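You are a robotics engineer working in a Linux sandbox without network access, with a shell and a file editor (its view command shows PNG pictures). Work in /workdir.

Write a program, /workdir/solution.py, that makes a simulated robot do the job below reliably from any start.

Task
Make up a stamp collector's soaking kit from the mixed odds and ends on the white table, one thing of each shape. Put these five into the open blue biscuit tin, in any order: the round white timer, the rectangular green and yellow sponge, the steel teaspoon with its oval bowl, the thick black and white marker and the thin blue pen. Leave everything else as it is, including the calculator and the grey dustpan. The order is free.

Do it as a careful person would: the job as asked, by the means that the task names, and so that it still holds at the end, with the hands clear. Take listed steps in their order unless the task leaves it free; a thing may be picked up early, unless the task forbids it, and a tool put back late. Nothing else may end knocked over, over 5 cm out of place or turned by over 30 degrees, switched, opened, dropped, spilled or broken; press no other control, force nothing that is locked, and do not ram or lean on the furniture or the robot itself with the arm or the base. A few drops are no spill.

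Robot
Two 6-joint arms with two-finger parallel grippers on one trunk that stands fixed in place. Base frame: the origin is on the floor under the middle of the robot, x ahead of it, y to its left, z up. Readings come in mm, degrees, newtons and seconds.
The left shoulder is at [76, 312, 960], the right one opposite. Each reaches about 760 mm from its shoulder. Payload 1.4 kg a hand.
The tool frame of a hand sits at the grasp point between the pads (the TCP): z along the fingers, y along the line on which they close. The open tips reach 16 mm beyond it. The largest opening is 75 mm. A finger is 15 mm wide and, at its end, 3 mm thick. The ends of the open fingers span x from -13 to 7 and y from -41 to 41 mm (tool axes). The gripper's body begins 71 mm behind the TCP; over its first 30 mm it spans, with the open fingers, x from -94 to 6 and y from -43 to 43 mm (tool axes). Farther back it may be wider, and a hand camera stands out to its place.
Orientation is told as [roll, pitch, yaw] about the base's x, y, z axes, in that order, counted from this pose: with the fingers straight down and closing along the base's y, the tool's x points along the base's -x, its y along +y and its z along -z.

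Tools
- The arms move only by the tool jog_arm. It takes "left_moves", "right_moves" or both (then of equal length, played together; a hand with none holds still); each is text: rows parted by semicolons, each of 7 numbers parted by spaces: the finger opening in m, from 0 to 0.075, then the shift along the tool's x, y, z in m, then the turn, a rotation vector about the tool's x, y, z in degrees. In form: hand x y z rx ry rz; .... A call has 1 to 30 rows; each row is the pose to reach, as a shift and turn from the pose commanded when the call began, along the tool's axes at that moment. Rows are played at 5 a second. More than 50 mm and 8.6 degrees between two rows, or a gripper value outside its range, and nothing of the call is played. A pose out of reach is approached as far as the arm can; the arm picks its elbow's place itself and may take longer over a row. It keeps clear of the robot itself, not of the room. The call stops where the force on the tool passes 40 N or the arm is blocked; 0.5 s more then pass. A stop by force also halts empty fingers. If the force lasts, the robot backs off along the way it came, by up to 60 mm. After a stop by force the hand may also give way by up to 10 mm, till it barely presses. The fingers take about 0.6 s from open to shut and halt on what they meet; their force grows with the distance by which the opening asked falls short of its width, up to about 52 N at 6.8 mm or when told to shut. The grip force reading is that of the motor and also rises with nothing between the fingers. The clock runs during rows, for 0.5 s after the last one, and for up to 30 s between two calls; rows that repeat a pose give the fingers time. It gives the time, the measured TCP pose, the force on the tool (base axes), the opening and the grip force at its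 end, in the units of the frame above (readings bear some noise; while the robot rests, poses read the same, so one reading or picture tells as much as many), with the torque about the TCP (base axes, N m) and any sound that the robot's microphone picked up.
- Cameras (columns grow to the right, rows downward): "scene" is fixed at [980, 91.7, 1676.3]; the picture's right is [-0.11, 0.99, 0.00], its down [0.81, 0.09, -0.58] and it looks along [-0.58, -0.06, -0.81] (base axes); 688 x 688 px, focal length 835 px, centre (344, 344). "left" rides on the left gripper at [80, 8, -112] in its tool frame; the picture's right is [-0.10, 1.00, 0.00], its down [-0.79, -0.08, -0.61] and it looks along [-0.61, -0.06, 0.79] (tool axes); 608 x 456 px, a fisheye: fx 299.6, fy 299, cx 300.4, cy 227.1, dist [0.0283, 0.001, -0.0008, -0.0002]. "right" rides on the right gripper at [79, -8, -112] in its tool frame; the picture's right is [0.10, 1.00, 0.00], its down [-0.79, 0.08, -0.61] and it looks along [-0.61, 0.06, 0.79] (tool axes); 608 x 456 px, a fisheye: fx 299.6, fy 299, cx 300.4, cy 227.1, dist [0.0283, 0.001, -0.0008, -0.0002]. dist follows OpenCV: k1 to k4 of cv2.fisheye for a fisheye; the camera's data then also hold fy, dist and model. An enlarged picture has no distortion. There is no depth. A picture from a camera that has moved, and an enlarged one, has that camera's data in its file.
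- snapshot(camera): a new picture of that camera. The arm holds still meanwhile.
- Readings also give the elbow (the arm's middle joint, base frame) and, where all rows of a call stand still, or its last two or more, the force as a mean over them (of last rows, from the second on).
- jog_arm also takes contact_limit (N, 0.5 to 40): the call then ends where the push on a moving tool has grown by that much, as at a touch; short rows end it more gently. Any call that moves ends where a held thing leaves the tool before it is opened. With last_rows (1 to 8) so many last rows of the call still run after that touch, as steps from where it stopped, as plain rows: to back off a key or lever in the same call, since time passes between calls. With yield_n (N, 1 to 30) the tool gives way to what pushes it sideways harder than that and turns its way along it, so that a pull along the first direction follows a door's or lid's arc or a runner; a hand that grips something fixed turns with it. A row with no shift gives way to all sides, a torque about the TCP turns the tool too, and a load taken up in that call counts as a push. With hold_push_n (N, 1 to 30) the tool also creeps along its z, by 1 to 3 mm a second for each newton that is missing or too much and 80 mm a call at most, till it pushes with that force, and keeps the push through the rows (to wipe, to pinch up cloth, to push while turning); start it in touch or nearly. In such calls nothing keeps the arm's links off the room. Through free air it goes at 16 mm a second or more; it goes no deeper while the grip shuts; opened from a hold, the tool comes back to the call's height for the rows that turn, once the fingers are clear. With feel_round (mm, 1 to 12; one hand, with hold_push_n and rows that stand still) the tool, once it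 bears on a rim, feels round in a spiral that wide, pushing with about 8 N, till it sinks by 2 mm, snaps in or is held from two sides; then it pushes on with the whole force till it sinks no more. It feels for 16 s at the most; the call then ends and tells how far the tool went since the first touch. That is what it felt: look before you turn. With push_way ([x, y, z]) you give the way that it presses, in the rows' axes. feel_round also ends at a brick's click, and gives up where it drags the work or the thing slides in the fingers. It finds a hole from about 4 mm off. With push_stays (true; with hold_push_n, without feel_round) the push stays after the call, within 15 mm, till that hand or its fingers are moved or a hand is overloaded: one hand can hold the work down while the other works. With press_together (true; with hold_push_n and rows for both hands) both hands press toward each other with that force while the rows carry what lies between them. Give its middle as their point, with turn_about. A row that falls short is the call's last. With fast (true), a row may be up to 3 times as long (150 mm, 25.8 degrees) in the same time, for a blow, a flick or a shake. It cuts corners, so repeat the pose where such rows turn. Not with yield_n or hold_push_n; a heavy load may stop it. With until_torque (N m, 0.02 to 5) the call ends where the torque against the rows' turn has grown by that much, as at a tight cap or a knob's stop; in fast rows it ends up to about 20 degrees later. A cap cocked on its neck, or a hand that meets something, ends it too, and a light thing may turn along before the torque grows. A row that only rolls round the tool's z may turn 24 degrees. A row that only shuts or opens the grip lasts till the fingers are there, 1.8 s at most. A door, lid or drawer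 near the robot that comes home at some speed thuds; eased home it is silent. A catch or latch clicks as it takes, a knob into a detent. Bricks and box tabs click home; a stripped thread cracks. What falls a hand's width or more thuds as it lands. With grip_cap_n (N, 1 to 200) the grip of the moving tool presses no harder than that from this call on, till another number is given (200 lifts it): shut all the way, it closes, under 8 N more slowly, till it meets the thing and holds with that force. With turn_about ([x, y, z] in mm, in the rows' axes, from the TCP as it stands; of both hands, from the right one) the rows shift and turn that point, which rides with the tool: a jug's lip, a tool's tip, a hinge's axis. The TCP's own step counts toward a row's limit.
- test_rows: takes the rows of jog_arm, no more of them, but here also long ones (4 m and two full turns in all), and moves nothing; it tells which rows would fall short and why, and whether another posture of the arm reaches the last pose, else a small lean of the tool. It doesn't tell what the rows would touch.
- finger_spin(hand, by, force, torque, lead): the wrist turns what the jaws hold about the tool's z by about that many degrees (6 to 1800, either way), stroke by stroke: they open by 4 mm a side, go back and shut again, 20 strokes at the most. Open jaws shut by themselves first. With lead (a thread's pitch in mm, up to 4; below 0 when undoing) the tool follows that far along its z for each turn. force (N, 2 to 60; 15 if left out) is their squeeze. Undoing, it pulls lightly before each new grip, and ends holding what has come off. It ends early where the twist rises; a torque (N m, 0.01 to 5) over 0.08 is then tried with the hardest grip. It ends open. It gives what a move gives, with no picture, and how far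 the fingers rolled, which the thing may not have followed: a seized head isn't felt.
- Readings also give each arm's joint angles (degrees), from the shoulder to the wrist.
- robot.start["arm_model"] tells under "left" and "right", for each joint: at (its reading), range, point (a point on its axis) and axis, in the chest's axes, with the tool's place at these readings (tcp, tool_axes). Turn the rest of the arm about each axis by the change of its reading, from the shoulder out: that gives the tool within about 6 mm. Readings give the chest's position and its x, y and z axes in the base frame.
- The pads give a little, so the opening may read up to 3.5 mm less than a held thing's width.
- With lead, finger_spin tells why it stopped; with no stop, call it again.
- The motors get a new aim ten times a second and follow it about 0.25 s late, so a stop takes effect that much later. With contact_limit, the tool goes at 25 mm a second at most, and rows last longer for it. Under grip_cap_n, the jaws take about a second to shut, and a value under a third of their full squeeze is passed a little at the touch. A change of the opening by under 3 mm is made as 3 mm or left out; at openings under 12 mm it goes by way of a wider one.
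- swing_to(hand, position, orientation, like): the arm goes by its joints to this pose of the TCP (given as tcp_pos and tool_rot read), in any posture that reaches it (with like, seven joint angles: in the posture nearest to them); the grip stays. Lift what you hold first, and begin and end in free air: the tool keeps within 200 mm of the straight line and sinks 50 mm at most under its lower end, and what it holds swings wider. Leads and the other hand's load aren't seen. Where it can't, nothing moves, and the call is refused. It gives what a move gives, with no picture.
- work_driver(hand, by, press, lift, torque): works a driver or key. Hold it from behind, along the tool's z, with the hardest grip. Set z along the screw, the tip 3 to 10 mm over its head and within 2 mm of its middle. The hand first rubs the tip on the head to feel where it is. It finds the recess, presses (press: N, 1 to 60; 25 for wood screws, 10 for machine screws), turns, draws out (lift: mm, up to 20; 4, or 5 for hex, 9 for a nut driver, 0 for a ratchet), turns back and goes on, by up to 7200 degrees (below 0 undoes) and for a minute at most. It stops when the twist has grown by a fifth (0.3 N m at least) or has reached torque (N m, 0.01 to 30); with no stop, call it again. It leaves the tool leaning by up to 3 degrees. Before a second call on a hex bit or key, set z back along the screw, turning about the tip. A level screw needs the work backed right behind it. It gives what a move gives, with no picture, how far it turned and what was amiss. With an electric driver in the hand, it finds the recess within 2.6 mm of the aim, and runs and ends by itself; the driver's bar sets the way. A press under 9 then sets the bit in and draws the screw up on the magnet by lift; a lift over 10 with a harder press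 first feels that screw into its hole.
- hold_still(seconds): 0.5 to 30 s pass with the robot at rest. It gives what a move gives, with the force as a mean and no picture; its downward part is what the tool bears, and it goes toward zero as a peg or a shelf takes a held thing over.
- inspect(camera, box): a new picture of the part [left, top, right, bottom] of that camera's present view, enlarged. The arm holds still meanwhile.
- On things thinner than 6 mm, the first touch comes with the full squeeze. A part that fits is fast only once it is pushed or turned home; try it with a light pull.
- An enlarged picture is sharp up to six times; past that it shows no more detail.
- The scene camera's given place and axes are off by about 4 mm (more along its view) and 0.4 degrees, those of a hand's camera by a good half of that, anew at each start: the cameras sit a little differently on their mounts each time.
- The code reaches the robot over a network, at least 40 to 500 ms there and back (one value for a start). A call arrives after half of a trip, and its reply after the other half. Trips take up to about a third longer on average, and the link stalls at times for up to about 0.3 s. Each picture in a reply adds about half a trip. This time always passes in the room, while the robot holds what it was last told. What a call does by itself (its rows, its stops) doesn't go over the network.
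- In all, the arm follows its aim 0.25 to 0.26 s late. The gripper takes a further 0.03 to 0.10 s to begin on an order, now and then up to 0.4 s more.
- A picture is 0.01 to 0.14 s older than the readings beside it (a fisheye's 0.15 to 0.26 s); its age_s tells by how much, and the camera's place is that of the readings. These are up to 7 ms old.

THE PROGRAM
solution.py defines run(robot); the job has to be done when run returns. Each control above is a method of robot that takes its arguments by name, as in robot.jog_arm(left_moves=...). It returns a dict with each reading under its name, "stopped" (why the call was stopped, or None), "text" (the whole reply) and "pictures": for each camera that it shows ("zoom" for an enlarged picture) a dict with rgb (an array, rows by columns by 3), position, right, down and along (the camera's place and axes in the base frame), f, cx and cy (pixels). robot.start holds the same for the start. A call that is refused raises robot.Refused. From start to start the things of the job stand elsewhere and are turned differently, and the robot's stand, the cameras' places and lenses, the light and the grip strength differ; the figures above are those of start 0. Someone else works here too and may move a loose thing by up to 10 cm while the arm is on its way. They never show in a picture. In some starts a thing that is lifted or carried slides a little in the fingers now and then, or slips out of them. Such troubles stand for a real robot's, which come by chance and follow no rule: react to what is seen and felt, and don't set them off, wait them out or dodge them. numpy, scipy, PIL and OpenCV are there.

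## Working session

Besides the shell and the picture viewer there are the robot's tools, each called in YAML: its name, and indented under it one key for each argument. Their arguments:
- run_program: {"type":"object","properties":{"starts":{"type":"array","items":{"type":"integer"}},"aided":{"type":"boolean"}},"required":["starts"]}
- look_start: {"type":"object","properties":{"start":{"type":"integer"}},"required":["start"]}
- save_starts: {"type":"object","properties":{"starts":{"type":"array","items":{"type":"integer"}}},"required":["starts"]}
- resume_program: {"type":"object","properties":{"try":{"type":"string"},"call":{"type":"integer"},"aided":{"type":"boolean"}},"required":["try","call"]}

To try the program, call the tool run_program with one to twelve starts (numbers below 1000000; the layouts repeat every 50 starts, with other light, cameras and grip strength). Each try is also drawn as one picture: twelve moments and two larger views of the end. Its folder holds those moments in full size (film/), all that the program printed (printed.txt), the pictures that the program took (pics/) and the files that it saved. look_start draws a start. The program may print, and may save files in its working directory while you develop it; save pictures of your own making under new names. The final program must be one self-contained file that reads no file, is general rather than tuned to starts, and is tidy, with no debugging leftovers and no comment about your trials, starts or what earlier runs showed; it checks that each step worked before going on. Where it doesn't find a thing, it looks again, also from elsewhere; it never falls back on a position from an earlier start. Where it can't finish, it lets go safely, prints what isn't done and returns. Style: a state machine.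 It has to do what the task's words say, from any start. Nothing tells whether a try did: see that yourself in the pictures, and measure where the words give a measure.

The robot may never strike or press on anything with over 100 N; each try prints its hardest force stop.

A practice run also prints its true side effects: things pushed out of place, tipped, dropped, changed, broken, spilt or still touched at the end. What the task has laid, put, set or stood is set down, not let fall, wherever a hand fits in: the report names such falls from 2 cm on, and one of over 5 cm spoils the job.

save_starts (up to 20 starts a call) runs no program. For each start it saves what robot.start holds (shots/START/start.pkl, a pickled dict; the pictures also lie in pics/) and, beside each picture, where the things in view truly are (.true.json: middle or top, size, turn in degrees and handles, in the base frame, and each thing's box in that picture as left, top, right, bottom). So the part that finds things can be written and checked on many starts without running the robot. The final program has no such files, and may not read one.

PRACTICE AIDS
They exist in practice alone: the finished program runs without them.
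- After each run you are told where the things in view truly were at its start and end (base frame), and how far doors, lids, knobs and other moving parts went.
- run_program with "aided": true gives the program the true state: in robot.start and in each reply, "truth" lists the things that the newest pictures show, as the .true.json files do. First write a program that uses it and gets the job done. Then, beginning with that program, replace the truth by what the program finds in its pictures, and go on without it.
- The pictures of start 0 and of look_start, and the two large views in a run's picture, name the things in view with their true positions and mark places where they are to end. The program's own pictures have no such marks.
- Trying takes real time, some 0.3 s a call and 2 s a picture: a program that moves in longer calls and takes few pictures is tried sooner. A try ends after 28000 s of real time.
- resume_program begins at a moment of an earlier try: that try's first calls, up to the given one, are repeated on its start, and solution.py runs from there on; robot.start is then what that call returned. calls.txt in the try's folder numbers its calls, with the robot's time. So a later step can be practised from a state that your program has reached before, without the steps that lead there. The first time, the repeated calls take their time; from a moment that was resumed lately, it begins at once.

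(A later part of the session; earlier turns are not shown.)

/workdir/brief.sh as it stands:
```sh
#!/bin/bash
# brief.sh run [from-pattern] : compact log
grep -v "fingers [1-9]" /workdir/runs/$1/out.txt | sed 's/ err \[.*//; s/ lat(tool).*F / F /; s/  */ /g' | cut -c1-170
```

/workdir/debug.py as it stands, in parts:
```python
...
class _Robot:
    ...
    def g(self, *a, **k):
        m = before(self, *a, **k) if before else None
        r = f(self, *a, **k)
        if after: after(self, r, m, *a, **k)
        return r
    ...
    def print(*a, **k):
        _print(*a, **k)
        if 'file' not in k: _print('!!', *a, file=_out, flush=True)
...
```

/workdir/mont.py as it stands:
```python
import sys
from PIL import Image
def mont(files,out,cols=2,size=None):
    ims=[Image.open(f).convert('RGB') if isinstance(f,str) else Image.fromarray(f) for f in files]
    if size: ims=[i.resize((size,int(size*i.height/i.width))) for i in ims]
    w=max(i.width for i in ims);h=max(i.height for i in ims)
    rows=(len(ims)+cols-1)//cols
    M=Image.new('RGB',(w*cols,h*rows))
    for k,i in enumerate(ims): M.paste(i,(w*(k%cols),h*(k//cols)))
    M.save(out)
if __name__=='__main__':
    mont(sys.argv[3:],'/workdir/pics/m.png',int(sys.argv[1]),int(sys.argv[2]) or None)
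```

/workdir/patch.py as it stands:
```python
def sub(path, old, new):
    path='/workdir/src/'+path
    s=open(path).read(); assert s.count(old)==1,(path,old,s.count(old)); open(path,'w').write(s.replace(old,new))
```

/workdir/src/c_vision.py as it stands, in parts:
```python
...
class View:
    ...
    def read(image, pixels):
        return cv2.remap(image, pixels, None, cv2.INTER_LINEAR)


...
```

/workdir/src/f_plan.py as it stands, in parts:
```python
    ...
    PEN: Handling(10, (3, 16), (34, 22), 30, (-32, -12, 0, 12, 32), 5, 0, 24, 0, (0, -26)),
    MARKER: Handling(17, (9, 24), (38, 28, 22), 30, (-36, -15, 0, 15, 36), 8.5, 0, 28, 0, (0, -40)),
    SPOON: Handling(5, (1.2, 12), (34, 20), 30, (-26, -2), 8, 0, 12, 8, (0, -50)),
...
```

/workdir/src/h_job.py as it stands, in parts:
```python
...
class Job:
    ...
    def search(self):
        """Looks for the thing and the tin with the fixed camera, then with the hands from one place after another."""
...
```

```bash
cd /workdir && cat > stat_held.py <<'EOF'
import glob, re, sys
for d in sorted(glob.glob('runs/0*_start*')):
    if int(d[5:8]) < int(sys.argv[1]): continue
    try: L = open(d+'/out.txt').read().split('\n')
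    except Exception: continue
    cur=None
    for l in L:
        m=re.match(r'\s+grip (\w+) (\w+) cost (\S+) (\w+).*bank (\S+) open (\d+)', l)
        if m: g=m.groups()
        if re.match(r'\[\d+\] GRIP '+sys.argv[2], l): cur=f'{d[5:]} {g[1][0]} {g[3][:3]} bank {abs(int(g[4])):2d} '
        elif cur:
            if 'lower' in l and 'left ' not in cur[16:]: cur+=re.search(r'left \S+', l).group(0)+' '
            elif 'fingers 0' in l and 'gap' not in cur: cur+='gap '+l.split()[3]+' dz'
            elif l.strip().startswith('held'): cur+=' %.1f'%float(l[l.index('[')+1:l.index(']')].split()[5])
            elif l.startswith('!!'): print(cur,'  LOST' if 'left the tool' in l else '  '+l[:60]);cur=None
            elif 'SET_DOWN' in l: print(cur);cur=None
EOF
python3 stat_held.py 14 marker | sort -k5,5n | cut -c1-120
```

```text
014_start50 r TIN bank  0 left -0.4 gap 15.6 dz 0.7 -0.0
014_start51 r TIN bank  0 left -1.4 gap 15.8 dz 0.1 0.5
014_start51 r TIN bank  0 left -1.6 gap 15.8 dz   LOST
014_start52 r TIN bank  0 left -1.4 gap 16.8 dz 0.0 -1.0
014_start53 r TIN bank  0 left -0.6 gap 15.6 dz 0.0 -1.1
014_start54 r TIN bank  0 left -2.5 gap 16.1 dz 0.8 -0.4
014_start56 r TIN bank  0 left -0.1 gap 15.7 dz 0.4 0.0
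014_start58 r TIN bank  0 left -2.3 gap 15.8 dz -0.2 -0.3
014_start60 r TIN bank  0 left -1.2 gap 15.8 dz -0.4 -0.1
014_start62 r TIN bank  0 left -3.1 gap 15.9 dz 0.6 0.1
014_start63 r TIN bank  0 left -2.4 gap 15.6 dz 0.2 -0.2
015_start50 r TIN bank  0 left -3.4 gap 15.6 dz 0.5 0.2
015_start51 r TIN bank  0 left -1.6 gap 15.6 dz 0.3 0.6
015_start55 r TIN bank  0 left 0.0 gap 15.7 dz 0.4 0.2
015_start57 r TIN bank  0 left -1.7 gap 16.0 dz 0.2 0.4
015_start58 r TIN bank  0 left -0.3 gap 15.8 dz 0.6 0.4
015_start59 r TIN bank  0 left -0.8 gap 15.8 dz 0.2 0.1
015_start66 r TIN bank  0 left -2.2 gap 16.0 dz -0.1 0.3
015_start67 r TIN bank  0 left -1.1 gap 15.8 dz 0.0 0.0
016_start59 r TIN bank  0 left -0.6 gap 15.8 dz -0.8 0.8
016_start61 r TIN bank  0 left -0.8 gap 15.8 dz 0.0 -1.2
016_start71 l REL bank  0 left -3.9 gap 15.9 dz -0.2 -0.6
016_start71 r TIN bank  0 left -1.4 gap 15.9 dz 1.8 0.5
016_start72 r TIN bank  0 left -0.7 gap 15.8 dz 0.5 0.4
016_start73 r TIN bank  0 left -0.9 gap 15.7 dz 0.3 0.4
016_start74 r TIN bank  0 left -3.5 gap 15.7 dz 0.9 1.4 -0.2
016_start75 r TIN bank  0 left -0.3 gap 15.8 dz 0.7 0.8
016_start76 r TIN bank  0 left -1.2 gap 15.7 dz 0.2 2.6
016_start77 r TIN bank  0 left -2.1 gap 16.0 dz 0.0 0.2
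016_start78 r TIN bank  0 left -1.3 gap 15.7 dz 1.0 1.3
016_start79 r TIN bank  0 left -1.5 gap 15.7 dz 1.4 0.4
018_start59 r TIN bank  0 left -0.3 gap 15.8 dz 0.0 0.0
018_start70 r TIN bank  0 left -1.4 gap 15.9 dz 0.0 0.0
018_start72 r TIN bank  0 left -0.6 gap 15.8 dz 0.2 1.0
018_start73 r TIN bank  0 left -0.6 gap 15.7 dz 0.2 0.6
018_start74 r TIN bank  0 left -2.6 gap 16.0 dz -0.5 0.1
018_start75 r TIN bank  0 left -1.0 gap 16.0 dz -0.6 -0.5
018_start77 r TIN bank  0 left -3.8 gap 16.0 dz 0.0 1.1
018_start78 r TIN bank  0 left -0.0 gap 16.0 dz -0.3 -0.3
018_start79 r TIN bank  0 left -0.3 gap 16.0 dz 0.4 1.1
015_start50 l REL bank  4 left -0.9 gap 15.9 dz 0.5 0.8
016_start61 l REL bank  4 left -1.4 gap 17.1 dz -0.3 0.0
014_start50 l REL bank  8 left -0.3 gap 15.9 dz 0.9 -0.1
014_start54 l REL bank  8 left -1.8 gap 17.2 dz -0.5 -0.1
015_start66 l REL bank  8 left -1.2 gap 16.8 dz -0.5 0.1
016_start76 l REL bank  8 left -0.9 gap 18.2 dz 1.2 1.9
016_start77 l REL bank  8 left 1.3 gap 16.0 dz 0.1 0.0
018_start77 l REL bank  8 left -0.4 gap 16.0 dz 0.3 -0.3 0.5
014_start52 l REL bank 12 left -1.1 gap 16.8 dz 0.3 0.0
014_start53 l REL bank 12 left -0.3 gap 17.9 dz 0.1 -0.4
014_start62 l REL bank 12 left 0.4 gap 17.9 dz 0.4 -0.1
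015_start67 l REL bank 12 left -0.3 gap 16.9 dz -0.1 0.5
015_start68 r TIN bank 12 left -0.7 gap 16.0 dz 1.5 1.1
016_start74 l REL bank 12 left -0.5 gap 17.1 dz -0.1 0.0
016_start78 l REL bank 12 left 0.7 gap 16.0 dz 0.4 0.7
018_start74 l REL bank 12 left -1.5 gap 16.8 dz 0.4 1.0
018_start78 l REL bank 12 left 0.3 gap 16.0 dz 0.8 0.7
014_start56 l REL bank 16 left 0.6 gap 16.0 dz 0.5 0.3
016_start72 l REL bank 16 left -0.6 gap 16.8 dz 0.8 0.7 0.2
016_start79 l REL bank 16 left 1.2 gap 16.6 dz 1.1 1.0
014_start60 l REL bank 20 left 1.5 gap 16.8 dz 1.1 -0.1
014_start63 l REL bank 20 left -0.4 gap 17.3 dz 0.7 0.1
015_start55 l REL bank 20 left 0.9 gap 15.7 dz 0.0 0.2 -0.3 0.0
016_start75 l REL bank 20 left 2.1 gap 17.1 dz 1.2 -0.2
018_start71 r TIN bank 20 left 1.7 gap 15.9 dz 2.2 1.1
018_start72 l REL bank 20 left 1.0 gap 16.8 dz 0.9 -0.2
018_start75 l REL bank 20 left 2.1 gap 16.9 dz 1.5 -0.1
018_start79 l REL bank 20 left 2.1 gap 16.6 dz   LOST
015_start65 r TIN bank 24 left 2.5 gap 16.0 dz 2.3 0.5
018_start79 l REL bank 24 left 8.4 gap 16.0 dz 2.3 1.5
014_start51 l REL bank 28 left 3.1 gap 0.0 dz   !! grip, marker: the fingers stand at 0 mm, so they don't ho
014_start51 l REL bank 28 left 4.2 gap 16.5 dz 2.0 1.6
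015_start57 l REL bank 28 left 4.2 gap 16.7 dz 2.9 1.5 0.8
015_start58 l REL bank 28 left 2.9 gap 16.0 dz 2.7 2.3
016_start70 l REL bank 28 left 3.6 gap 16.5 dz   LOST
018_start70 l REL bank 28 left 3.0 gap 16.8 dz 1.3 0.7 3.3
018_start73 l REL bank 28 left 4.4 gap 16.5 dz 1.4 0.5
018_start79 l REL bank 28 left -0.2 gap 16.6 dz   LOST
014_start58 l REL bank 32 left 4.5 gap 14.3 dz   LOST
015_start51 l REL bank 32 left -0.9 gap 16.1 dz 0.0 0.0
015_start59 l REL bank 32 left 3.3 gap 15.8 dz 2.0 0.9
016_start59 l REL bank 32 left 2.2 gap 15.8 dz 2.2 2.0
016_start73 l REL bank 32 left 3.2 gap 15.9 dz 1.4 2.5
018_start59 l REL bank 32 left 2.9 gap 16.7 dz 2.1 1.0
014_start58 l REL bank 36 left 4.9 gap 15.8 dz 1.4 0.0
016_start70 l REL bank 36 left 6.2 gap 15.6 dz 3.7 2.4
015_start51 l REL bank 44 left 15.0    !! grip, marker: the hand met something 15 mm early
```

```bash
cd /workdir && sed -n 163,170p runs/018_start79/calls.txt; cat > exp_creep.py <<'EOF'
import numpy as np
from scipy.spatial.transform import Rotation
def run(robot):
    def go(rows, **k):
        r = robot.jog_arm(left_moves=rows, **k)
        if r["stopped"]: print("STOP", r["stopped"][:60])
        return r
    def where(tag):
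        r = robot.snapshot(camera="left"); h = robot.hold_still(seconds=0.5)
        t = [t for t in r["truth"] if t["name"] == "marker pen"]
        R = Rotation.from_euler("xyz", h["left_tool_rot"], degrees=True).as_matrix() @ np.diag([-1., 1, -1])
        print(tag, "t%.0f gap %.1f F %.1f" % (h["time_s"], h["left_finger_gap"], h["left_finger_force"]), (R.T @ (np.array(t[0]["centre"]) - h["left_tcp_pos"])).round(1) if t else None)
        return R
    go("0 0 0 0 0 0 0;0 0 0 0 0 0 0", grip_cap_n=CAPS[0])
    R = where("shut")
    up = R.T @ [0, 0, 0.02]
    go(";".join("0 %.4f %.4f %.4f 0 0 0" % tuple(k * up) for k in (1, 2, 3, 4)))
    where("lifted")
    for cap in CAPS:
        go("0 0 0 0 0 0 0;0 0 0 0 0 0 0", grip_cap_n=cap)
        for _ in range(2):
            robot.hold_still(seconds=10); where("cap %d" % cap)
EOF
(echo "CAPS=(12,12,20,30)"; cat exp_creep.py) > solution.py
```

```text
163 208.3 s jog_arm
164 209.1 s jog_arm
165 210.7 s jog_arm
166 211.6 s jog_arm
167 213.0 s jog_arm
168 214.4 s jog_arm
169 216.3 s jog_arm
170 217.4 s jog_arm
```

resume_program:
  try: "018_start79"
  call: 166
  aided: true

```text
start 79: the program ran to its end; ended at 317 s after 34 calls; force stops 0; side effects: marker pen was let fall 4 cm into its place; picture: runs/019_start79/film.png
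truly, at the start (base frame, mm): kitchen timer middle [558.0, 180.0, 771.0], turned -90.0 degrees; biscuit tin top [586.0, -160.0, 754.0], turned -162.0 degrees; sponge middle [541.0, 75.0, 770.0]; marker pen middle [618.0, 120.0, 763.0], turned -90.0 degrees; teaspoon middle [417.0, -271.0, 757.0], turned 94.0 degrees; pen middle [461.0, -412.0, 755.0], turned 13.0 degrees; biscuit tin middle [586.0, -160.0, 792.0], turned -162.0 degrees; dial middle [558.0, 180.0, 802.0], turned to 0.0 degrees (shut 0.0, open 355.0)
truly, at the end (base frame, mm): kitchen timer middle [558.0, 180.0, 771.0], turned -90.0 degrees; sponge middle [580.0, -137.0, 770.0]; marker pen middle [623.0, 111.0, 763.0], turned -101.0 degrees; teaspoon middle [598.0, -204.0, 761.0], turned 14.0 degrees; pen middle [593.0, -183.0, 758.0], turned 15.0 degrees; dustpan middle [636.0, 120.0, 782.0], turned 180.0 degrees; dial middle [559.0, 180.0, 802.0], turned to 0.0 degrees (shut 0.0, open 355.0); bowl middle [744.0, 315.0, 779.0], turned -90.0 degrees; biscuit tin middle [586.0, -162.0, 792.0], turned -162.0 degrees; calculator middle [848.0, -50.0, 760.0], turned -90.0 degrees; sticky notes middle [770.0, -200.0, 755.0], turned -90.0 degrees; funnel middle [677.0, -370.0, 856.0], turned -90.0 degrees
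truly, parts that move: dial turns from 0 (shut) to 355 (open) degrees: 0 at the start, 0 to 0 on the way, 0 at the end
shut t214 gap 17.3 F 9.9 [17.  -3.8  8.2]
STOP stopped in row 4 (left hand): the held thing left the tool; 
lifted t218 gap 0.0 F 42.4 [ 20.8 -13.4  62.6]
STOP stopped in row 1 (left hand): the held thing left the tool; 
cap 12 t231 gap 0.0 F 42.1 [ 21.  -13.   62.2]
cap 12 t243 gap 0.0 F 42.0 [ 20.8 -12.9  62.1]
cap 12 t256 gap 0.0 F 42.4 [ 20.8 -12.8  61.8]
cap 12 t268 gap 0.0 F 41.7 [ 20.8 -12.7  61.8]
cap 20 t281 gap 0.0 F 42.2 [ 20.7 -12.6  61.7]
cap 20 t292 gap 0.0 F 42.5 [ 20.7 -12.6  61.7]
cap 30 t305 gap 0.0 F 42.5 [ 20.7 -12.6  61.8]
cap 30 t317 gap 0.0 F 42.6 [ 20.7 -12.6  61.9]
```

```bash
cd /workdir && ls runs/019_start79/pics | head; python3 - <<'EOF'
import cv2,glob,numpy as np
fs=sorted(glob.glob('runs/019_start79/pics/*left.png'))
ims=[cv2.imread('runs/018_start79/look024.jpg'),cv2.imread(fs[0])]
ims=[cv2.resize(np.clip(255*(i[60:330,200:440]/255.)**.6,0,255).astype('u1'),None,fx=2.6,fy=2.6,interpolation=cv2.INTER_CUBIC) for i in ims]
cv2.imwrite('pics/m.png',np.hstack(ims));print(fs[0])
EOF
```

```text
198_left.json
198_left.png
201_left.json
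201_left.png
206_left.json
206_left.png
210_left.json
210_left.png
215_left.json
215_left.png
runs/019_start79/pics/198_left.png
```

View /workdir/pics/m.png

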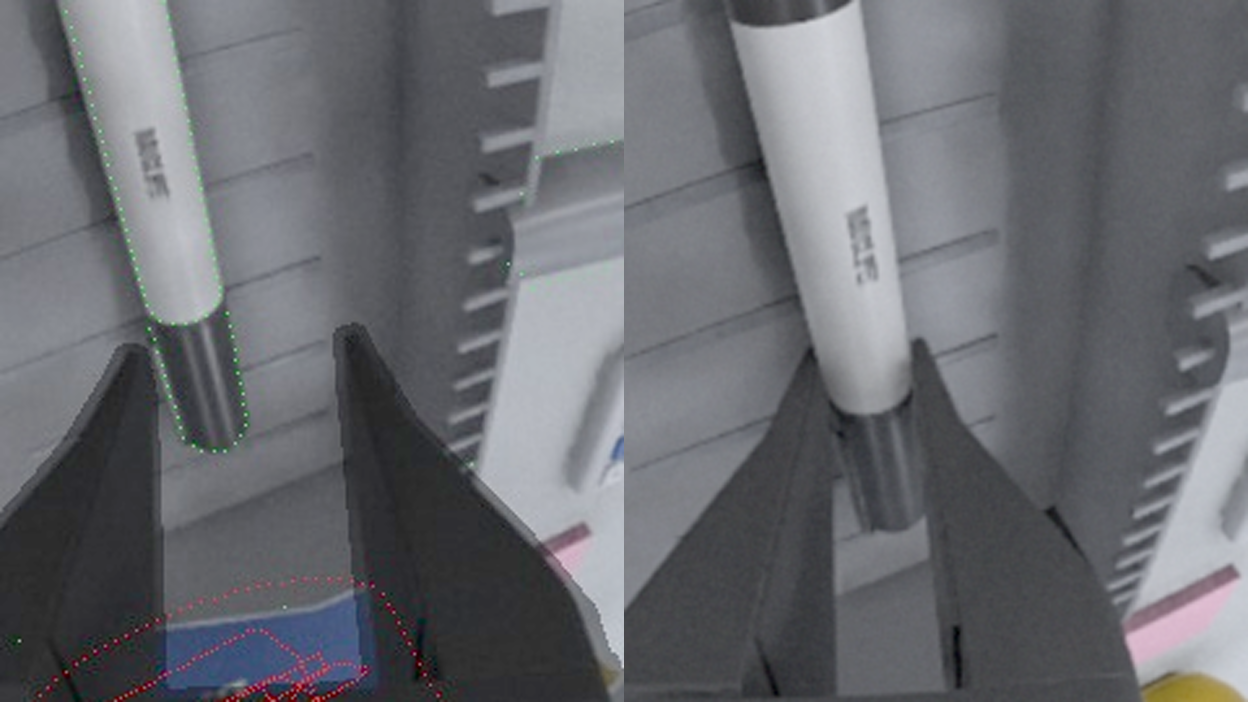

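```bash
cd /workdir && cat > p.py <<'EOF'
from patch import sub
sub('f_plan.py', "(-36, -15, 0, 15, 36), 8.5, 0, 28, 0, (0, -40)),", "(-36, -18, -1, 39), 8.5, 0, 28, 0, (0, -40)),  # not on the cap's edge")
EOF
python3 p.py && ./build.sh && python3 test_plan.py 0 1 5 7 8 9 20 23 29 2>&1 | cut -c1-200
```

```text
 0 r587 | tea R0>1 f1(-2,-42,0)b-5 | pen R0>1 f0(2,-18,0)b-10 | spo R2>2 f11(2,26,0)b12 | mar L1 R0>3 f12(2,-38,0)b0 | tim L0 R0>1 f0(2,26,30)b0 24s
 1 r590 | tea R1>1 f1(-2,-42,0)b-5 | pen R0>1 f0(-2,-18,0)b-10 | spo L1 R0>1 f6(-2,26,0)b5 | mar L4 R0>3 f12(-2,-38,0)b0 | tim L0 R0>1 f0(2,26,31)b0 26s
 5 r647 | tea R1>3 f2(-2,-34,0)b-12 | pen R1>2 f1(2,-6,0)b0 | spo L2 R1>5 f10(6,10,0)b0 | mar R15>12 f18(10,-50,0)b-20 | tim L0 R1>2 f0(2,10,30)b0 31s
 7 r612 | tea R1>2 f2(2,-42,0)b-12 | pen R1>1 f0(2,-14,0)b0 | spo L2 R1>2 f11(2,30,0)b12 | mar L4 R1>3 f12(-2,-42,0)b-11 | tim L0 R1>1 f1(2,30,30)b0 26s
 8 r566 | tea R2>1 f1(2,-46,0)b-8 | pen R1>1 f0(-2,-22,0)b-10 | spo L2 R0>1 f6(2,26,0)b5 | mar L5 R0>3 f12(2,-38,0)b0 | tim L0 R0>1 f0(2,26,30)b0 27s
 9 r638 | tea R3>2 f1(6,-34,0)b-5 | pen R1>2 f1(2,-10,0)b-10 | spo L3 R1>3 f11(10,34,0)b12 | mar L5 R1>4 f12(2,-38,0)b-11 | tim L0 R1>2 f6(2,34,30)b0 34s
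20 r684 | tea R2>8 f12(-14,-6,0)b0 | pen R1>5 f3(10,-38,0)b-24 | spo L4 R1>12 f16(-10,14,0)b8 | mar L5 R1>15 f21(6,-46,0)b-28 | tim L0 R1>4 f6(-22,14,30)b0 36s
23 r593 | tea R1>1 f2(-2,-46,0)b-12 | pen R0>1 f2(-2,-22,0)b0 | spo L2 R1>2 f6(2,22,0)b5 | mar L5 R1>5 f12(-6,-38,0)b0 | tim L0 R0>1 f0(2,22,30)b0 34s
29 r540 | tea R1>1 f0(-2,-42,0)b0 | pen R0>1 f0(-2,-18,0)b-10 | spo L0 R0>1 f6(2,30,0)b5 | mar L2 R0>3 f12(-2,-38,0)b0 | tim L0 R0>1 f0(2,30,31)b0 30s
```

run_program:
  starts: [79,101,107,108,109,120,123,129,105,110]

```text
start 79: the program ran to its end; ended at 413 s after 324 calls; force stops 0; side effects: none; picture: runs/020_start79/film.png
truly, at the start (base frame, mm): kitchen timer middle [558.0, 180.0, 771.0], turned -90.0 degrees; biscuit tin top [586.0, -160.0, 754.0], turned -162.0 degrees; sponge middle [541.0, 75.0, 770.0]; marker pen middle [618.0, 120.0, 763.0], turned -90.0 degrees; teaspoon middle [417.0, -271.0, 757.0], turned 94.0 degrees; pen middle [461.0, -412.0, 755.0], turned 13.0 degrees; biscuit tin middle [586.0, -160.0, 792.0], turned -162.0 degrees; dial middle [558.0, 180.0, 802.0], turned to 0.0 degrees (shut 0.0, open 355.0)
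truly, at the end (base frame, mm): kitchen timer middle [581.0, -134.0, 803.0], turned -85.0 degrees; biscuit tin top [586.0, -161.0, 754.0], turned -162.0 degrees; sponge middle [578.0, -132.0, 770.0]; marker pen middle [602.0, -210.0, 762.0], turned 13.0 degrees; teaspoon middle [588.0, -193.0, 761.0], turned 19.0 degrees; pen middle [588.0, -176.0, 758.0], turned 16.0 degrees; funnel middle [677.0, -370.0, 856.0], turned -90.0 degrees
truly, parts that move: dial turns from 0 (shut) to 355 (open) degrees: 0 at the start, 0 to 0 on the way, 0 at the end
All five things are in the tin.

start 101: the program ran to its end; ended at 420 s after 328 calls; force stops 0; side effects: pen was let fall 4 cm into its place; picture: runs/020_start101/film.png
truly, at the start (base frame, mm): kitchen timer middle [590.0, 199.0, 771.0], turned -90.0 degrees; biscuit tin top [622.0, -109.0, 754.0], turned -8.0 degrees; sponge middle [573.0, 94.0, 770.0]; marker pen middle [650.0, 139.0, 763.0], turned -90.0 degrees; teaspoon middle [426.0, -134.0, 757.0], turned -94.0 degrees; pen middle [629.0, -389.0, 755.0], turned 176.0 degrees; biscuit tin middle [622.0, -109.0, 792.0], turned -8.0 degrees
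truly, at the end (base frame, mm): kitchen timer middle [606.0, -75.0, 807.0], turned -72.0 degrees; sponge middle [607.0, -80.0, 775.0]; marker pen middle [617.0, -127.0, 762.0], turned -165.0 degrees; teaspoon middle [630.0, -155.0, 761.0], turned -163.0 degrees; pen middle [598.0, -107.0, 759.0], turned -166.0 degrees
truly, parts that move: dial turns from 0 (shut) to 355 (open) degrees: 0 at the start, 0 to 0 on the way, 0 at the end
All five things are in the tin.

start 107: the program ran to its end; ended at 497 s after 318 calls; force stops 0; side effects: none; picture: runs/020_start107/film.png
truly, at the start (base frame, mm): kitchen timer middle [590.0, 182.0, 771.0], turned -90.0 degrees; biscuit tin top [650.0, -148.0, 754.0], turned -90.0 degrees; sponge middle [573.0, 77.0, 770.0]; marker pen middle [650.0, 122.0, 763.0], turned -90.0 degrees; teaspoon middle [468.0, -155.0, 757.0], turned -165.0 degrees; pen middle [625.0, -403.0, 755.0], turned -16.0 degrees; dial middle [590.0, 182.0, 802.0], turned to 0.0 degrees (shut 0.0, open 355.0); biscuit tin middle [650.0, -148.0, 792.0], turned -90.0 degrees
truly, at the end (base frame, mm): kitchen timer middle [654.0, -113.0, 803.0], turned -115.0 degrees; biscuit tin top [649.0, -143.0, 754.0], turned -90.0 degrees; sponge middle [640.0, -113.0, 770.0]; marker pen middle [664.0, -187.0, 763.0], turned -154.0 degrees; teaspoon middle [648.0, -175.0, 761.0], turned -161.0 degrees; pen middle [651.0, -158.0, 758.0], turned 14.0 degrees
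truly, parts that move: dial turns from 0 (shut) to 355 (open) degrees: 0 at the start, 0 to 0 on the way, 0 at the end
All five things are in the tin.

start 108: the program ran to its end; ended at 472 s after 322 calls; force stops 0; side effects: none; picture: runs/020_start108/film.png
truly, at the start (base frame, mm): kitchen timer middle [608.0, 180.0, 771.0], turned -90.0 degrees; biscuit tin top [612.0, -158.0, 754.0], turned -95.0 degrees; sponge middle [591.0, 75.0, 770.0]; marker pen middle [668.0, 120.0, 763.0], turned -90.0 degrees; teaspoon middle [470.0, -165.0, 757.0], turned 88.0 degrees; pen middle [451.0, -328.0, 755.0], turned 60.0 degrees; biscuit tin middle [612.0, -158.0, 792.0], turned -95.0 degrees
truly, at the end (base frame, mm): kitchen timer middle [611.0, -139.0, 803.0], turned -71.0 degrees; biscuit tin top [613.0, -159.0, 754.0], turned -95.0 degrees; sponge middle [609.0, -138.0, 770.0]; marker pen middle [617.0, -217.0, 762.0], turned 4.0 degrees; teaspoon middle [625.0, -197.0, 761.0], turned 12.0 degrees; pen middle [619.0, -179.0, 758.0], turned 15.0 degrees
truly, parts that move: dial turns from 0 (shut) to 355 (open) degrees: 0 at the start, 0 to 0 on the way, 0 at the end
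All five things are in the tin.

start 109: the program ran to its end; ended at 607 s after 392 calls; force stops 0; side effects: none; picture: runs/020_start109/film.png
truly, at the start (base frame, mm): kitchen timer middle [608.0, 230.0, 771.0], turned -90.0 degrees; biscuit tin top [668.0, -100.0, 754.0], turned -90.0 degrees; sponge middle [591.0, 125.0, 770.0]; marker pen middle [668.0, 170.0, 763.0], turned -90.0 degrees; teaspoon middle [519.0, -69.0, 757.0], turned 99.0 degrees; pen middle [526.0, -354.0, 755.0], turned 115.0 degrees
truly, at the end (base frame, mm): kitchen timer middle [652.0, -119.0, 785.0], turned -76.0 degrees; sponge middle [652.0, -46.0, 787.0]; marker pen middle [687.0, -122.0, 764.0], turned 25.0 degrees; teaspoon middle [685.0, -144.0, 761.0], turned 21.0 degrees; pen middle [664.0, -95.0, 758.0], turned -151.0 degrees
truly, parts that move: dial turns from 0 (shut) to 355 (open) degrees: 0 at the start, 0 to 0 on the way, 0 at the end
aim, marker: it has moved
All five things are in the tin.

start 120: the program ran to its end; ended at 668 s after 441 calls; force stops 0; side effects: none; picture: runs/020_start120/film.png
truly, at the start (base frame, mm): kitchen timer middle [618.0, 230.0, 771.0], turned -90.0 degrees; biscuit tin top [705.0, -91.0, 754.0], turned -96.0 degrees; sponge middle [601.0, 125.0, 770.0]; marker pen middle [678.0, 170.0, 763.0], turned -90.0 degrees; teaspoon middle [469.0, -99.0, 757.0], turned -59.0 degrees; pen middle [520.0, -268.0, 755.0], turned 13.0 degrees
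truly, at the end (base frame, mm): kitchen timer middle [669.0, -79.0, 803.0], turned -86.0 degrees; biscuit tin top [702.0, -91.0, 754.0], turned -96.0 degrees; sponge middle [688.0, -62.0, 770.0]; marker pen middle [730.0, -141.0, 764.0], turned 27.0 degrees; teaspoon middle [698.0, -119.0, 761.0], turned 20.0 degrees; pen middle [700.0, -103.0, 760.0], turned 22.0 degrees
truly, parts that move: dial turns from 0 (shut) to 355 (open) degrees: 0 at the start, 0 to 0 on the way, 0 at the end
approach, teaspoon: not where it was
approach, sponge: not where it was
grip, marker: not held: the fingers stand at 0 mm
approach, marker: not where it was
All five things are in the tin.

start 123: the program ran to its end; ended at 493 s after 375 calls; force stops 0; side effects: none; picture: runs/020_start123/film.png
truly, at the start (base frame, mm): kitchen timer middle [590.0, 154.0, 771.0], turned -90.0 degrees; biscuit tin top [644.0, -164.0, 754.0], turned 12.0 degrees; sponge middle [573.0, 49.0, 770.0]; marker pen middle [650.0, 94.0, 763.0], turned -90.0 degrees; teaspoon middle [452.0, -242.0, 757.0], turned 96.0 degrees; pen middle [454.0, -459.0, 755.0], turned -23.0 degrees; dial middle [590.0, 154.0, 802.0], turned to 0.0 degrees (shut 0.0, open 355.0); biscuit tin middle [644.0, -164.0, 792.0], turned 12.0 degrees
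truly, at the end (base frame, mm): kitchen timer middle [637.0, -127.0, 803.0], turned -55.0 degrees; sponge middle [636.0, -127.0, 770.0]; marker pen middle [653.0, -188.0, 768.0], turned -172.0 degrees; teaspoon middle [655.0, -203.0, 761.0], turned -168.0 degrees; pen middle [648.0, -176.0, 758.0], turned 18.0 degrees
truly, parts that move: dial turns from 0 (shut) to 355 (open) degrees: 0 at the start, 0 to 0.2 on the way, 0.2 at the end
grip, timer: the left arm was stopped: stopped in row 5 (left hand): the held thing left the tool; the commanded pose is now the measured one
grip, timer: the left arm was stopped: stopped in row 5 (left hand): the held thing left the tool; the commanded pose is now the measured one
All five things are in the tin.

start 129: the program ran to its end; ended at 483 s after 319 calls; force stops 0; side effects: none; picture: runs/020_start129/film.png
truly, at the start (base frame, mm): kitchen timer middle [558.0, 180.0, 771.0], turned -90.0 degrees; biscuit tin top [586.0, -160.0, 754.0], turned -162.0 degrees; sponge middle [541.0, 75.0, 770.0]; marker pen middle [618.0, 120.0, 763.0], turned -90.0 degrees; teaspoon middle [417.0, -271.0, 757.0], turned 94.0 degrees; pen middle [461.0, -412.0, 755.0], turned 13.0 degrees; biscuit tin middle [586.0, -160.0, 792.0], turned -162.0 degrees; dial middle [558.0, 180.0, 802.0], turned to 0.0 degrees (shut 0.0, open 355.0)
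truly, at the end (base frame, mm): kitchen timer middle [585.0, -131.0, 803.0], turned -74.0 degrees; biscuit tin top [586.0, -155.0, 754.0], turned -162.0 degrees; sponge middle [578.0, -132.0, 770.0]; marker pen middle [598.0, -185.0, 763.0], turned 26.0 degrees; teaspoon middle [599.0, -202.0, 761.0], turned 18.0 degrees; pen middle [588.0, -170.0, 758.0], turned 22.0 degrees; funnel middle [677.0, -370.0, 856.0], turned -90.0 degrees
truly, parts that move: dial turns from 0 (shut) to 355 (open) degrees: 0 at the start, 0 to 0 on the way, 0 at the end
All five things are in the tin.

start 105: the program ran to its end; ended at 722 s after 402 calls; force stops 0; side effects: sponge on the floor; picture: runs/020_start105/film.png
truly, at the start (base frame, mm): kitchen timer middle [590.0, 186.0, 771.0], turned -90.0 degrees; biscuit tin top [683.0, -128.0, 754.0], turned 94.0 degrees; sponge middle [573.0, 81.0, 770.0]; marker pen middle [650.0, 126.0, 763.0], turned -90.0 degrees; teaspoon middle [463.0, -66.0, 757.0], turned 7.0 degrees; pen middle [528.0, -442.0, 755.0], turned 101.0 degrees
truly, at the end (base frame, mm): kitchen timer middle [673.0, -91.0, 771.0], turned -110.0 degrees; biscuit tin top [681.0, -125.0, 754.0], turned 94.0 degrees; sponge middle [380.0, 261.0, 16.0]; marker pen middle [689.0, -169.0, 764.0], turned -166.0 degrees; teaspoon middle [673.0, -133.0, 761.0], turned 11.0 degrees; pen middle [684.0, -151.0, 758.0], turned -165.0 degrees
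truly, parts that move: dial turns from 0 (shut) to 355 (open) degrees: 0 at the start, 0 to 0.2 on the way, 0.2 at the end
approach, teaspoon: not where it was
approach, teaspoon: not where it was
approach, teaspoon: not where it was
approach, teaspoon: not where it was
carry, sponge: no place for it
carry, sponge: no place for it
approach, sponge: not where it was
search, sponge: not found
search, sponge: not found
grip, timer: the right arm was stopped: stopped in row 5 (right hand): the held thing left the tool; the commanded pose is now the measured one
Not in the tin: sponge

start 110: the program ran to its end; ended at 447 s after 348 calls; force stops 0; side effects: none; picture: runs/020_start110/film.png
truly, at the start (base frame, mm): kitchen timer middle [557.0, 180.0, 771.0], turned -90.0 degrees; biscuit tin top [617.0, -150.0, 754.0], turned -90.0 degrees; sponge middle [540.0, 75.0, 770.0]; marker pen middle [617.0, 120.0, 763.0], turned -90.0 degrees; teaspoon middle [381.0, -2.0, 757.0], turned -81.0 degrees; pen middle [431.0, -258.0, 755.0], turned -170.0 degrees; biscuit tin middle [617.0, -150.0, 792.0], turned -90.0 degrees
truly, at the end (base frame, mm): kitchen timer middle [611.0, -127.0, 803.0], turned -59.0 degrees; biscuit tin top [617.0, -150.0, 754.0], turned -90.0 degrees; sponge middle [610.0, -126.0, 770.0]; marker pen middle [630.0, -183.0, 764.0], turned 14.0 degrees; teaspoon middle [630.0, -203.0, 761.0], turned -163.0 degrees; pen middle [619.0, -164.0, 758.0], turned -168.0 degrees; funnel middle [677.0, -370.0, 856.0], turned -90.0 degrees
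truly, parts that move: dial turns from 0 (shut) to 355 (open) degrees: 0 at the start, 0 to 0.1 on the way, 0.1 at the end
grip, timer: the left arm was stopped: stopped in row 1 (left hand): the held thing left the tool; the commanded pose is now the measured one
All five things are in the tin.
```

```bash
cd /workdir && ./brief.sh 020_start105 | grep -v "^ lower\|fingers" | head -150 | cut -c1-150
```

```text
[0] SURVEY teaspoon
 reloc jar with funnel [ 772. -321. 751.] was None 0.81/1.0 
 reloc biscuit tin [ 679. -126. 752.] was None 0.78/1.0 
 reloc sponge [569. 80. 751.] was None 0.99/1.0 
 reloc timer [589. 184. 750.] was None 0.97/1.0 
 reloc marker [651. 122. 750.] was None 0.92/1.0 zoom
 reloc pen [ 525. -444. 750.] was None 0.95/1.0 
 reloc dustpan [644. 119. 749.] was None 0.61/0.9 
 look#0 scene +jar 0.81/1.0 +bisc0.78/1.0 +spon0.99/1.0 +time0.97/1.0 +mark0.92/1.0 +pen0.95/1.0 +dust0.65/0.9
 reloc teaspoon [463. -67. 750.] was None 0.84/1.0 zoom
 look#1 right +bisc0.98/0.6 +pen0.86/1.0 +teas0.94/0.7
 look#2 left +spon0.84/0.5
[2] CHOOSE teaspoon
 grip teaspoon right cost 1.0 TIN xyz [455. -67. 765.] post [ 42. -21. -21.] slack 162 bank 0 open 34
[2] APPROACH teaspoon
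 look#3 right +bisc0.88/0.8 +spon0.91/0.6 +time0.80/0.9 +dust0.86/0.7 -teas0.41/1.0
!! approach, teaspoon: not where it was
[5] RECOVER teaspoon
 reloc teaspoon [460. -68. 749.] was None 0.71/0.6 zoom
 look#4 right +bisc0.94/0.9 +spon0.77/1.0 +time0.80/0.9 -mark0.38/0.4 +dust0.70/0.8 +teas0.72/0.6
[12] CHOOSE teaspoon
 grip teaspoon right cost 1.0 TIN xyz [452. -69. 765.] post [ 42. -21. -22.] slack 160 bank 0 open 34
[12] APPROACH teaspoon
 look#5 right -bisc0.81/0.6 +spon0.99/0.7 +time0.79/0.9 +dust0.88/0.7 -teas0.59/0.7
!! approach, teaspoon: not where it was
[17] RECOVER teaspoon
 reloc teaspoon [460. -68. 749.] was None 0.75/0.6 zoom
 look#6 right +bisc0.95/0.9 +spon0.79/1.0 +time0.79/0.9 -mark0.38/0.4 +dust0.70/0.8 +teas0.75/0.6
[24] CHOOSE teaspoon
 grip teaspoon right cost 1.0 TIN xyz [452. -69. 765.] post [ 42. -21. -22.] slack 160 bank 0 open 34
[24] APPROACH teaspoon
 look#7 right -bisc0.79/0.6 +spon0.99/0.7 +time0.82/0.9 +dust0.89/0.6 -teas0.55/1.0
!! approach, teaspoon: not where it was
[30] RECOVER teaspoon
 reloc teaspoon [462. -68. 749.] was None 0.78/0.7 zoom
 look#8 right +bisc0.96/0.9 +spon0.75/1.0 +time0.79/0.9 -mark0.36/0.4 +dust0.70/0.7 +teas0.79/0.7
[37] CHOOSE teaspoon
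 grip teaspoon right cost 1.0 TIN xyz [453. -69. 765.] post [ 42. -21. -21.] slack 160 bank 0 open 34
[37] APPROACH teaspoon
 look#9 right +bisc0.88/0.8 +spon0.82/0.7 +time0.84/0.8 +dust0.89/0.7 -teas0.48/0.9
!! approach, teaspoon: not where it was
[41] RECOVER teaspoon
 reloc teaspoon [459. -68. 749.] was None 0.66/0.7 zoom
 look#10 right +bisc0.94/0.9 +spon0.75/1.0 +time0.82/0.9 -mark0.38/0.4 +dust0.71/0.7 +teas0.66/0.7
[48] CHOOSE teaspoon
 grip pen right cost 1.2 TIN xyz [ 522. -426. 766.] post [ 14. -38. -68.] slack 95 bank -0 open 34
[48] APPROACH pen
 look#11 right +pen0.80/1.0
[51] AIM pen
 look#12 right +pen0.65/1.0
[57] GRIP pen
 held [-0. 0.9 -0.2 0.3 -0.3 0.2] match 0.77 shown 0.45 n 9 gap 8.6
 look#13 right 
[66] CARRY pen
 held [ 0.1 0.4 0.2 0.3 -0. 0.3] match 0.81 shown 0.44 n 9 gap 8.6
 look#14 right +bisc0.76/0.8 +mark0.72/0.8 +dust0.55/0.6
 place cost 0.7 fall 2 [ 2. -26. 0.] xyz [ 671. -158. 772.] post [42. -7. 6.] slack 24
[70] SET_DOWN pen
[85] VERIFY pen
 look#15 right +bisc0.78/0.8 +spon0.83/0.2 +mark0.85/1.0 +pen0.95/0.8 +dust0.56/0.6
[86] CHOOSE pen
 grip sponge left cost 0.9 RELAY xyz [570. 82. 779.] post [ 14. -25. -68.] slack 24 bank 4 open 75
[87] APPROACH sponge
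 look#16 left +bisc0.50/0.5 +spon0.97/0.9 +time0.98/0.3 +mark0.80/0.6 +dust0.85/0.3 +teas0.50/0.5
[90] AIM sponge
 look#17 left +bisc0.47/0.5 +spon0.94/0.9 +time1.00/0.3 +mark0.83/0.5 +dust0.84/0.3 +teas0.57/0.4
[94] GRIP sponge
 held [ 1.4 -1.6 -2.8 1.7 0.2 1.5] match 0.81 shown 0.81 n 11 gap 52.7
 look#18 left +bisc0.54/0.5 +time1.00/0.3 +mark0.82/0.6 +dust0.84/0.3 -teas0.32/0.5
[103] CARRY sponge
!! carry, sponge: no place for it
[103] RECOVER sponge
[104] CARRY sponge
!! carry, sponge: no place for it
[104] RECOVER sponge
[105] CARRY sponge
 held [ 0.8 0.2 -1. 0. -0.1 0.3] match 0.84 shown 0.82 n 11 gap 52.7
 look#19 left +bisc0.44/0.5 +time0.97/0.4 +mark0.85/0.6 +dust0.92/0.3 -teas0.23/0.4
 place cost 0.0 fall 0 BACK xyz [570. 82. 779.] post [ 14. -25. -68.] slack 17
[108] SET_DOWN sponge
[119] VERIFY sponge
 look#20 left -bisc0.30/0.4 +spon0.92/0.9 +time0.93/0.4 +mark0.85/0.6 +dust0.90/0.3 -teas0.49/0.4
[120] CHOOSE sponge
 grip sponge left cost 2.3 RELAY xyz [575. 108. 784.] post [ 14. -38. -75.] slack 27 bank 4 open 75
[120] APPROACH sponge
 look#21 left +bisc0.44/0.7 -spon0.43/0.8 +time1.00/0.4 +mark0.70/0.5 +dust0.87/0.4 -teas0.23/0.8 -spon*0.41/0.6 -spon*0.33/0.8
!! approach, sponge: not where it was
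[129] RECOVER sponge
 look#22 left -bisc0.33/0.9 +mark0.78/0.4 +dust0.75/0.5 -teas0.27/1.0 -spon0.41/0.8 -spon*0.48/0.5 -spon*0.28/0.8
[137] CHOOSE sponge
[137] SEARCH sponge
 look#23 scene +bisc0.77/1.0 +time0.97/1.0 +mark0.79/1.0 +pen0.97/1.0 +dust0.67/0.9 +teas0.57/1.0 -spon0.18/0.7 -spon*0.14/0.6
 look#24 right +bisc0.96/0.7 +mark0.56/0.9 +dust0.79/0.9 +teas0.66/1.0 -spon0.32/0.8 -spon*0.15/1.0
 look#25 right +bisc0.92/0.9 +time0.95/1.0 +mark0.74/1.0 +pen0.90/0.5 +dust0.66/0.7 +teas0.76/0.6 -spon0.25/1.0
 look#26 right +bisc0.94/1.0 +dust0.68/0.3
 SOUND ['heard: thud']
 look#27 left +bisc0.78/0.7 +time0.94/1.0 +mark0.90/0.6 +dust0.84/1.0 +teas0.60/1.0 -spon0.24/1.0
 look#28 left +bisc0.95/0.6 +time0.99/1.0 +mark0.62/0.6 +dust0.90/0.9 +teas0.58/1.0 -spon0.32/0.8
 look#29 right +bisc0.97/0.7 +time0.94/0.7 +mark0.64/0.6 +dust0.74/0.8 +teas0.70/0.9 -spon0.33/0.6
 look#30 left +bisc0.82/1.0 +time0.94/0.9 +mark0.73/0.4 +dust0.70/0.6 +teas0.48/0.7 -spon0.26/1.0
!! search, sponge: not found
[156] RECOVER sponge
 look#31 left +bisc0.81/1.0 +time0.95/0.9 +mark0.70/0.4 +dust0.71/0.6 +teas0.53/0.7 -spon0.26/1.0
[161] CHOOSE sponge
 grip marker left cost 4.0 RELAY xyz [644. 126. 773.] post [ 28. 6. -71.] slack 17 bank 28 open 38
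[161] APPROACH marker
 look#32 left -bisc0.52/0.3 +time1.00/1.0 +mark0.96/1.0 +dust0.82/0.7
[164] AIM marker
 look#33 left +time1.00/1.0 +mark0.82/1.0 +dust0.83/0.5 -teas0.32/0.6
[173] GRIP marker
 held [-0. -2.6 -0.1 2.7 0.6 0.5] match 0.74 shown 0.63 n 9 gap 15.1
 look#34 left +time1.00/1.0 +dust0.88/0.7 -teas0.27/0.6
[185] CARRY marker
 held [-0. 6.9 0.1 3.3 -0.1 2.5] match 0.75 shown 0.63 n 9 gap 15.1
 look#35 left +bisc0.73/0.8 +time0.95/0.5 +dust0.99/0.3
 held [-0. -1. 0.1 -0.5 0.1 2. ] match 0.67 shown 0.64 n 9 gap 15.1
 look#36 left +bisc0.82/0.7 +dust1.00/0.3
 place cost 4.1 fall 0 RELAY xyz [464. 42. 772.] post [ 5. -6. -49.] slack 42
[195] SET_DOWN marker
[208] VERIFY marker
 look#37 left +bisc0.74/0.5 +mark0.91/1.0 +dust1.00/0.3 +teas0.66/0.9
[209] CHOOSE marker
 grip marker right cost 0.9 TIN xyz [463. 38. 766.] post [21. 35. 57.] slack 67 bank -0 open 38
[211] APPROACH marker
 look#38 right +time0.85/0.7 +mark0.97/1.0 +dust0.68/0.5 -teas0.43/0.2
[214] AIM marker
 look#39 right +time0.94/1.0 +mark0.99/1.0 +dust0.65/0.5
[216] GRIP marker
 held [0. 0.8 0.1 1.2 0.1 0.1] match 0.98 shown 0.64 n 9 gap 15.7
 look#40 right +time0.94/1.0 +dust0.63/0.5
[225] CARRY marker
 held [ 0. 0.2 -0. 0.2 -0. 0.3] match 0.82 shown 0.64 n 9 gap 15.7
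 look#41 right +bisc0.76/0.7 +pen0.94/0.8 +dust0.64/0.5
 place cost 4.0 fall 12 [ -2. -42. 0.] xyz [ 686. -168. 783.] post [42. -8. 8.] slack 15
[229] SET_DOWN marker
[242] VERIFY marker
 look#42 right +bisc0.77/0.8 +mark0.76/0.6 +pen0.93/0.8 +dust0.65/0.5
[243] CHOOSE marker
 grip teaspoon right cost 0.7 TIN xyz [455. -68. 766.] post [ 36. -18. -22.] slack 180 bank 0 open 34
[243] APPROACH teaspoon
 look#43 right +bisc0.87/0.6 +time0.94/1.0 +dust0.89/0.6 +teas0.56/1.0
[247] AIM teaspoon
 look#44 right +bisc0.85/0.6 +time0.94/1.0 +dust0.88/0.6 +teas0.54/1.0
[248] GRIP teaspoon
 held [ 0.2 -0.1 0.5 -0.1 -0. 0.3] match 0.99 shown 0.41 n 9 gap 5.1
 look#45 right -bisc0.87/0.5 +time0.94/1.0 +dust0.74/0.7
[258] CARRY teaspoon
 held [0. 0. 0. 0. 0. 0.] match 0.20 shown 0.37 n 9 gap 4.9
 look#46 right +bisc0.82/0.7 +time0.91/0.4 +mark0.93/0.7 +pen0.91/0.8 +dust0.41/0.6
 place cost 5.4 fall 0 [-10. 2. 0.] xyz [ 664. -130. 770.] post [40. -0. -0.] slack 22
```

```bash
cd /workdir && d=runs/020_start105; python3 mont.py 3 456 $d/look003.jpg $d/look005.jpg $d/look018.jpg $d/look019.jpg $d/look020.jpg $d/look021.jpg; awk '/\[108\] SET_DOWN/{f=1} f' $d/out.txt | head -22 | cut -c1-220
```

```text
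[108] SET_DOWN sponge
   lower 10/13 9/8 5/5 1/4 7/4 1/4 2/4 -> left -4.0 lat(tool) [-1.3  0.2  0.7] rot [-0.  -0.2 -0.2] F [-13.7, 3.9, 3.4]
   fingers 75 -> 74.8 force 0.0 moved [ 0.4  0.9 -1.2]
   fingers 75.0 -> 74.8 force 0.1 moved [ 0.8 -0.7  1.9]
[119] VERIFY sponge
   look#20 left -bisc0.30/0.4 +spon0.92/0.9 +time0.93/0.4 +mark0.85/0.6 +dust0.90/0.3 -teas0.49/0.4 err [ 3.3 -0.5 -1.5 -0.4 -6.  -7.2] 
[120] CHOOSE sponge
   grip sponge left cost 2.3 RELAY xyz [575. 108. 784.] post [ 14. -38. -75.] slack 27 bank 4 open 75
[120] APPROACH sponge
   look#21 left +bisc0.44/0.7 -spon0.43/0.8 +time1.00/0.4 +mark0.70/0.5 +dust0.87/0.4 -teas0.23/0.8 -spon*0.41/0.6 -spon*0.33/0.8 err [ 2.9 -0.7 -1.3 -1.1 -6.1 -7.8] 
!! approach, sponge: not where it was
[129] RECOVER sponge
   fingers 75.0 -> 74.8 force 0.0 moved [ 0.2  0.7 -0. ]
   fingers 75.0 -> 74.8 force 0.1 moved [0.  0.1 0. ]
   fingers 75.0 -> 74.8 force 0.1 moved [0.2 0.1 0.7]
   look#22 left -bisc0.33/0.9 +mark0.78/0.4 +dust0.75/0.5 -teas0.27/1.0 -spon0.41/0.8 -spon*0.48/0.5 -spon*0.28/0.8 err [ 2.9 -0.8 -1.3 -1.5 -6.5 -7.9] 
[137] CHOOSE sponge
[137] SEARCH sponge
   look#23 scene +bisc0.77/1.0 +time0.97/1.0 +mark0.79/1.0 +pen0.97/1.0 +dust0.67/0.9 +teas0.57/1.0 -spon0.18/0.7 -spon*0.14/0.6 err [-0.2 -0.   0.   1.1  1.3 -6.7] 
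   look#24 right +bisc0.96/0.7 +mark0.56/0.9 +dust0.79/0.9 +teas0.66/1.0 -spon0.32/0.8 -spon*0.15/1.0 err [-0.8 -0.1 -1.  -4.   1.7  1.2] 
   look#25 right +bisc0.92/0.9 +time0.95/1.0 +mark0.74/1.0 +pen0.90/0.5 +dust0.66/0.7 +teas0.76/0.6 -spon0.25/1.0 err [-0.8  0.1 -0.7 -3.7  1.4  2.1] 
   look#26 right +bisc0.94/1.0 +dust0.68/0.3 err [ 0.1 -0.3 -1.  -2.2 -1.2  1.5] 
```

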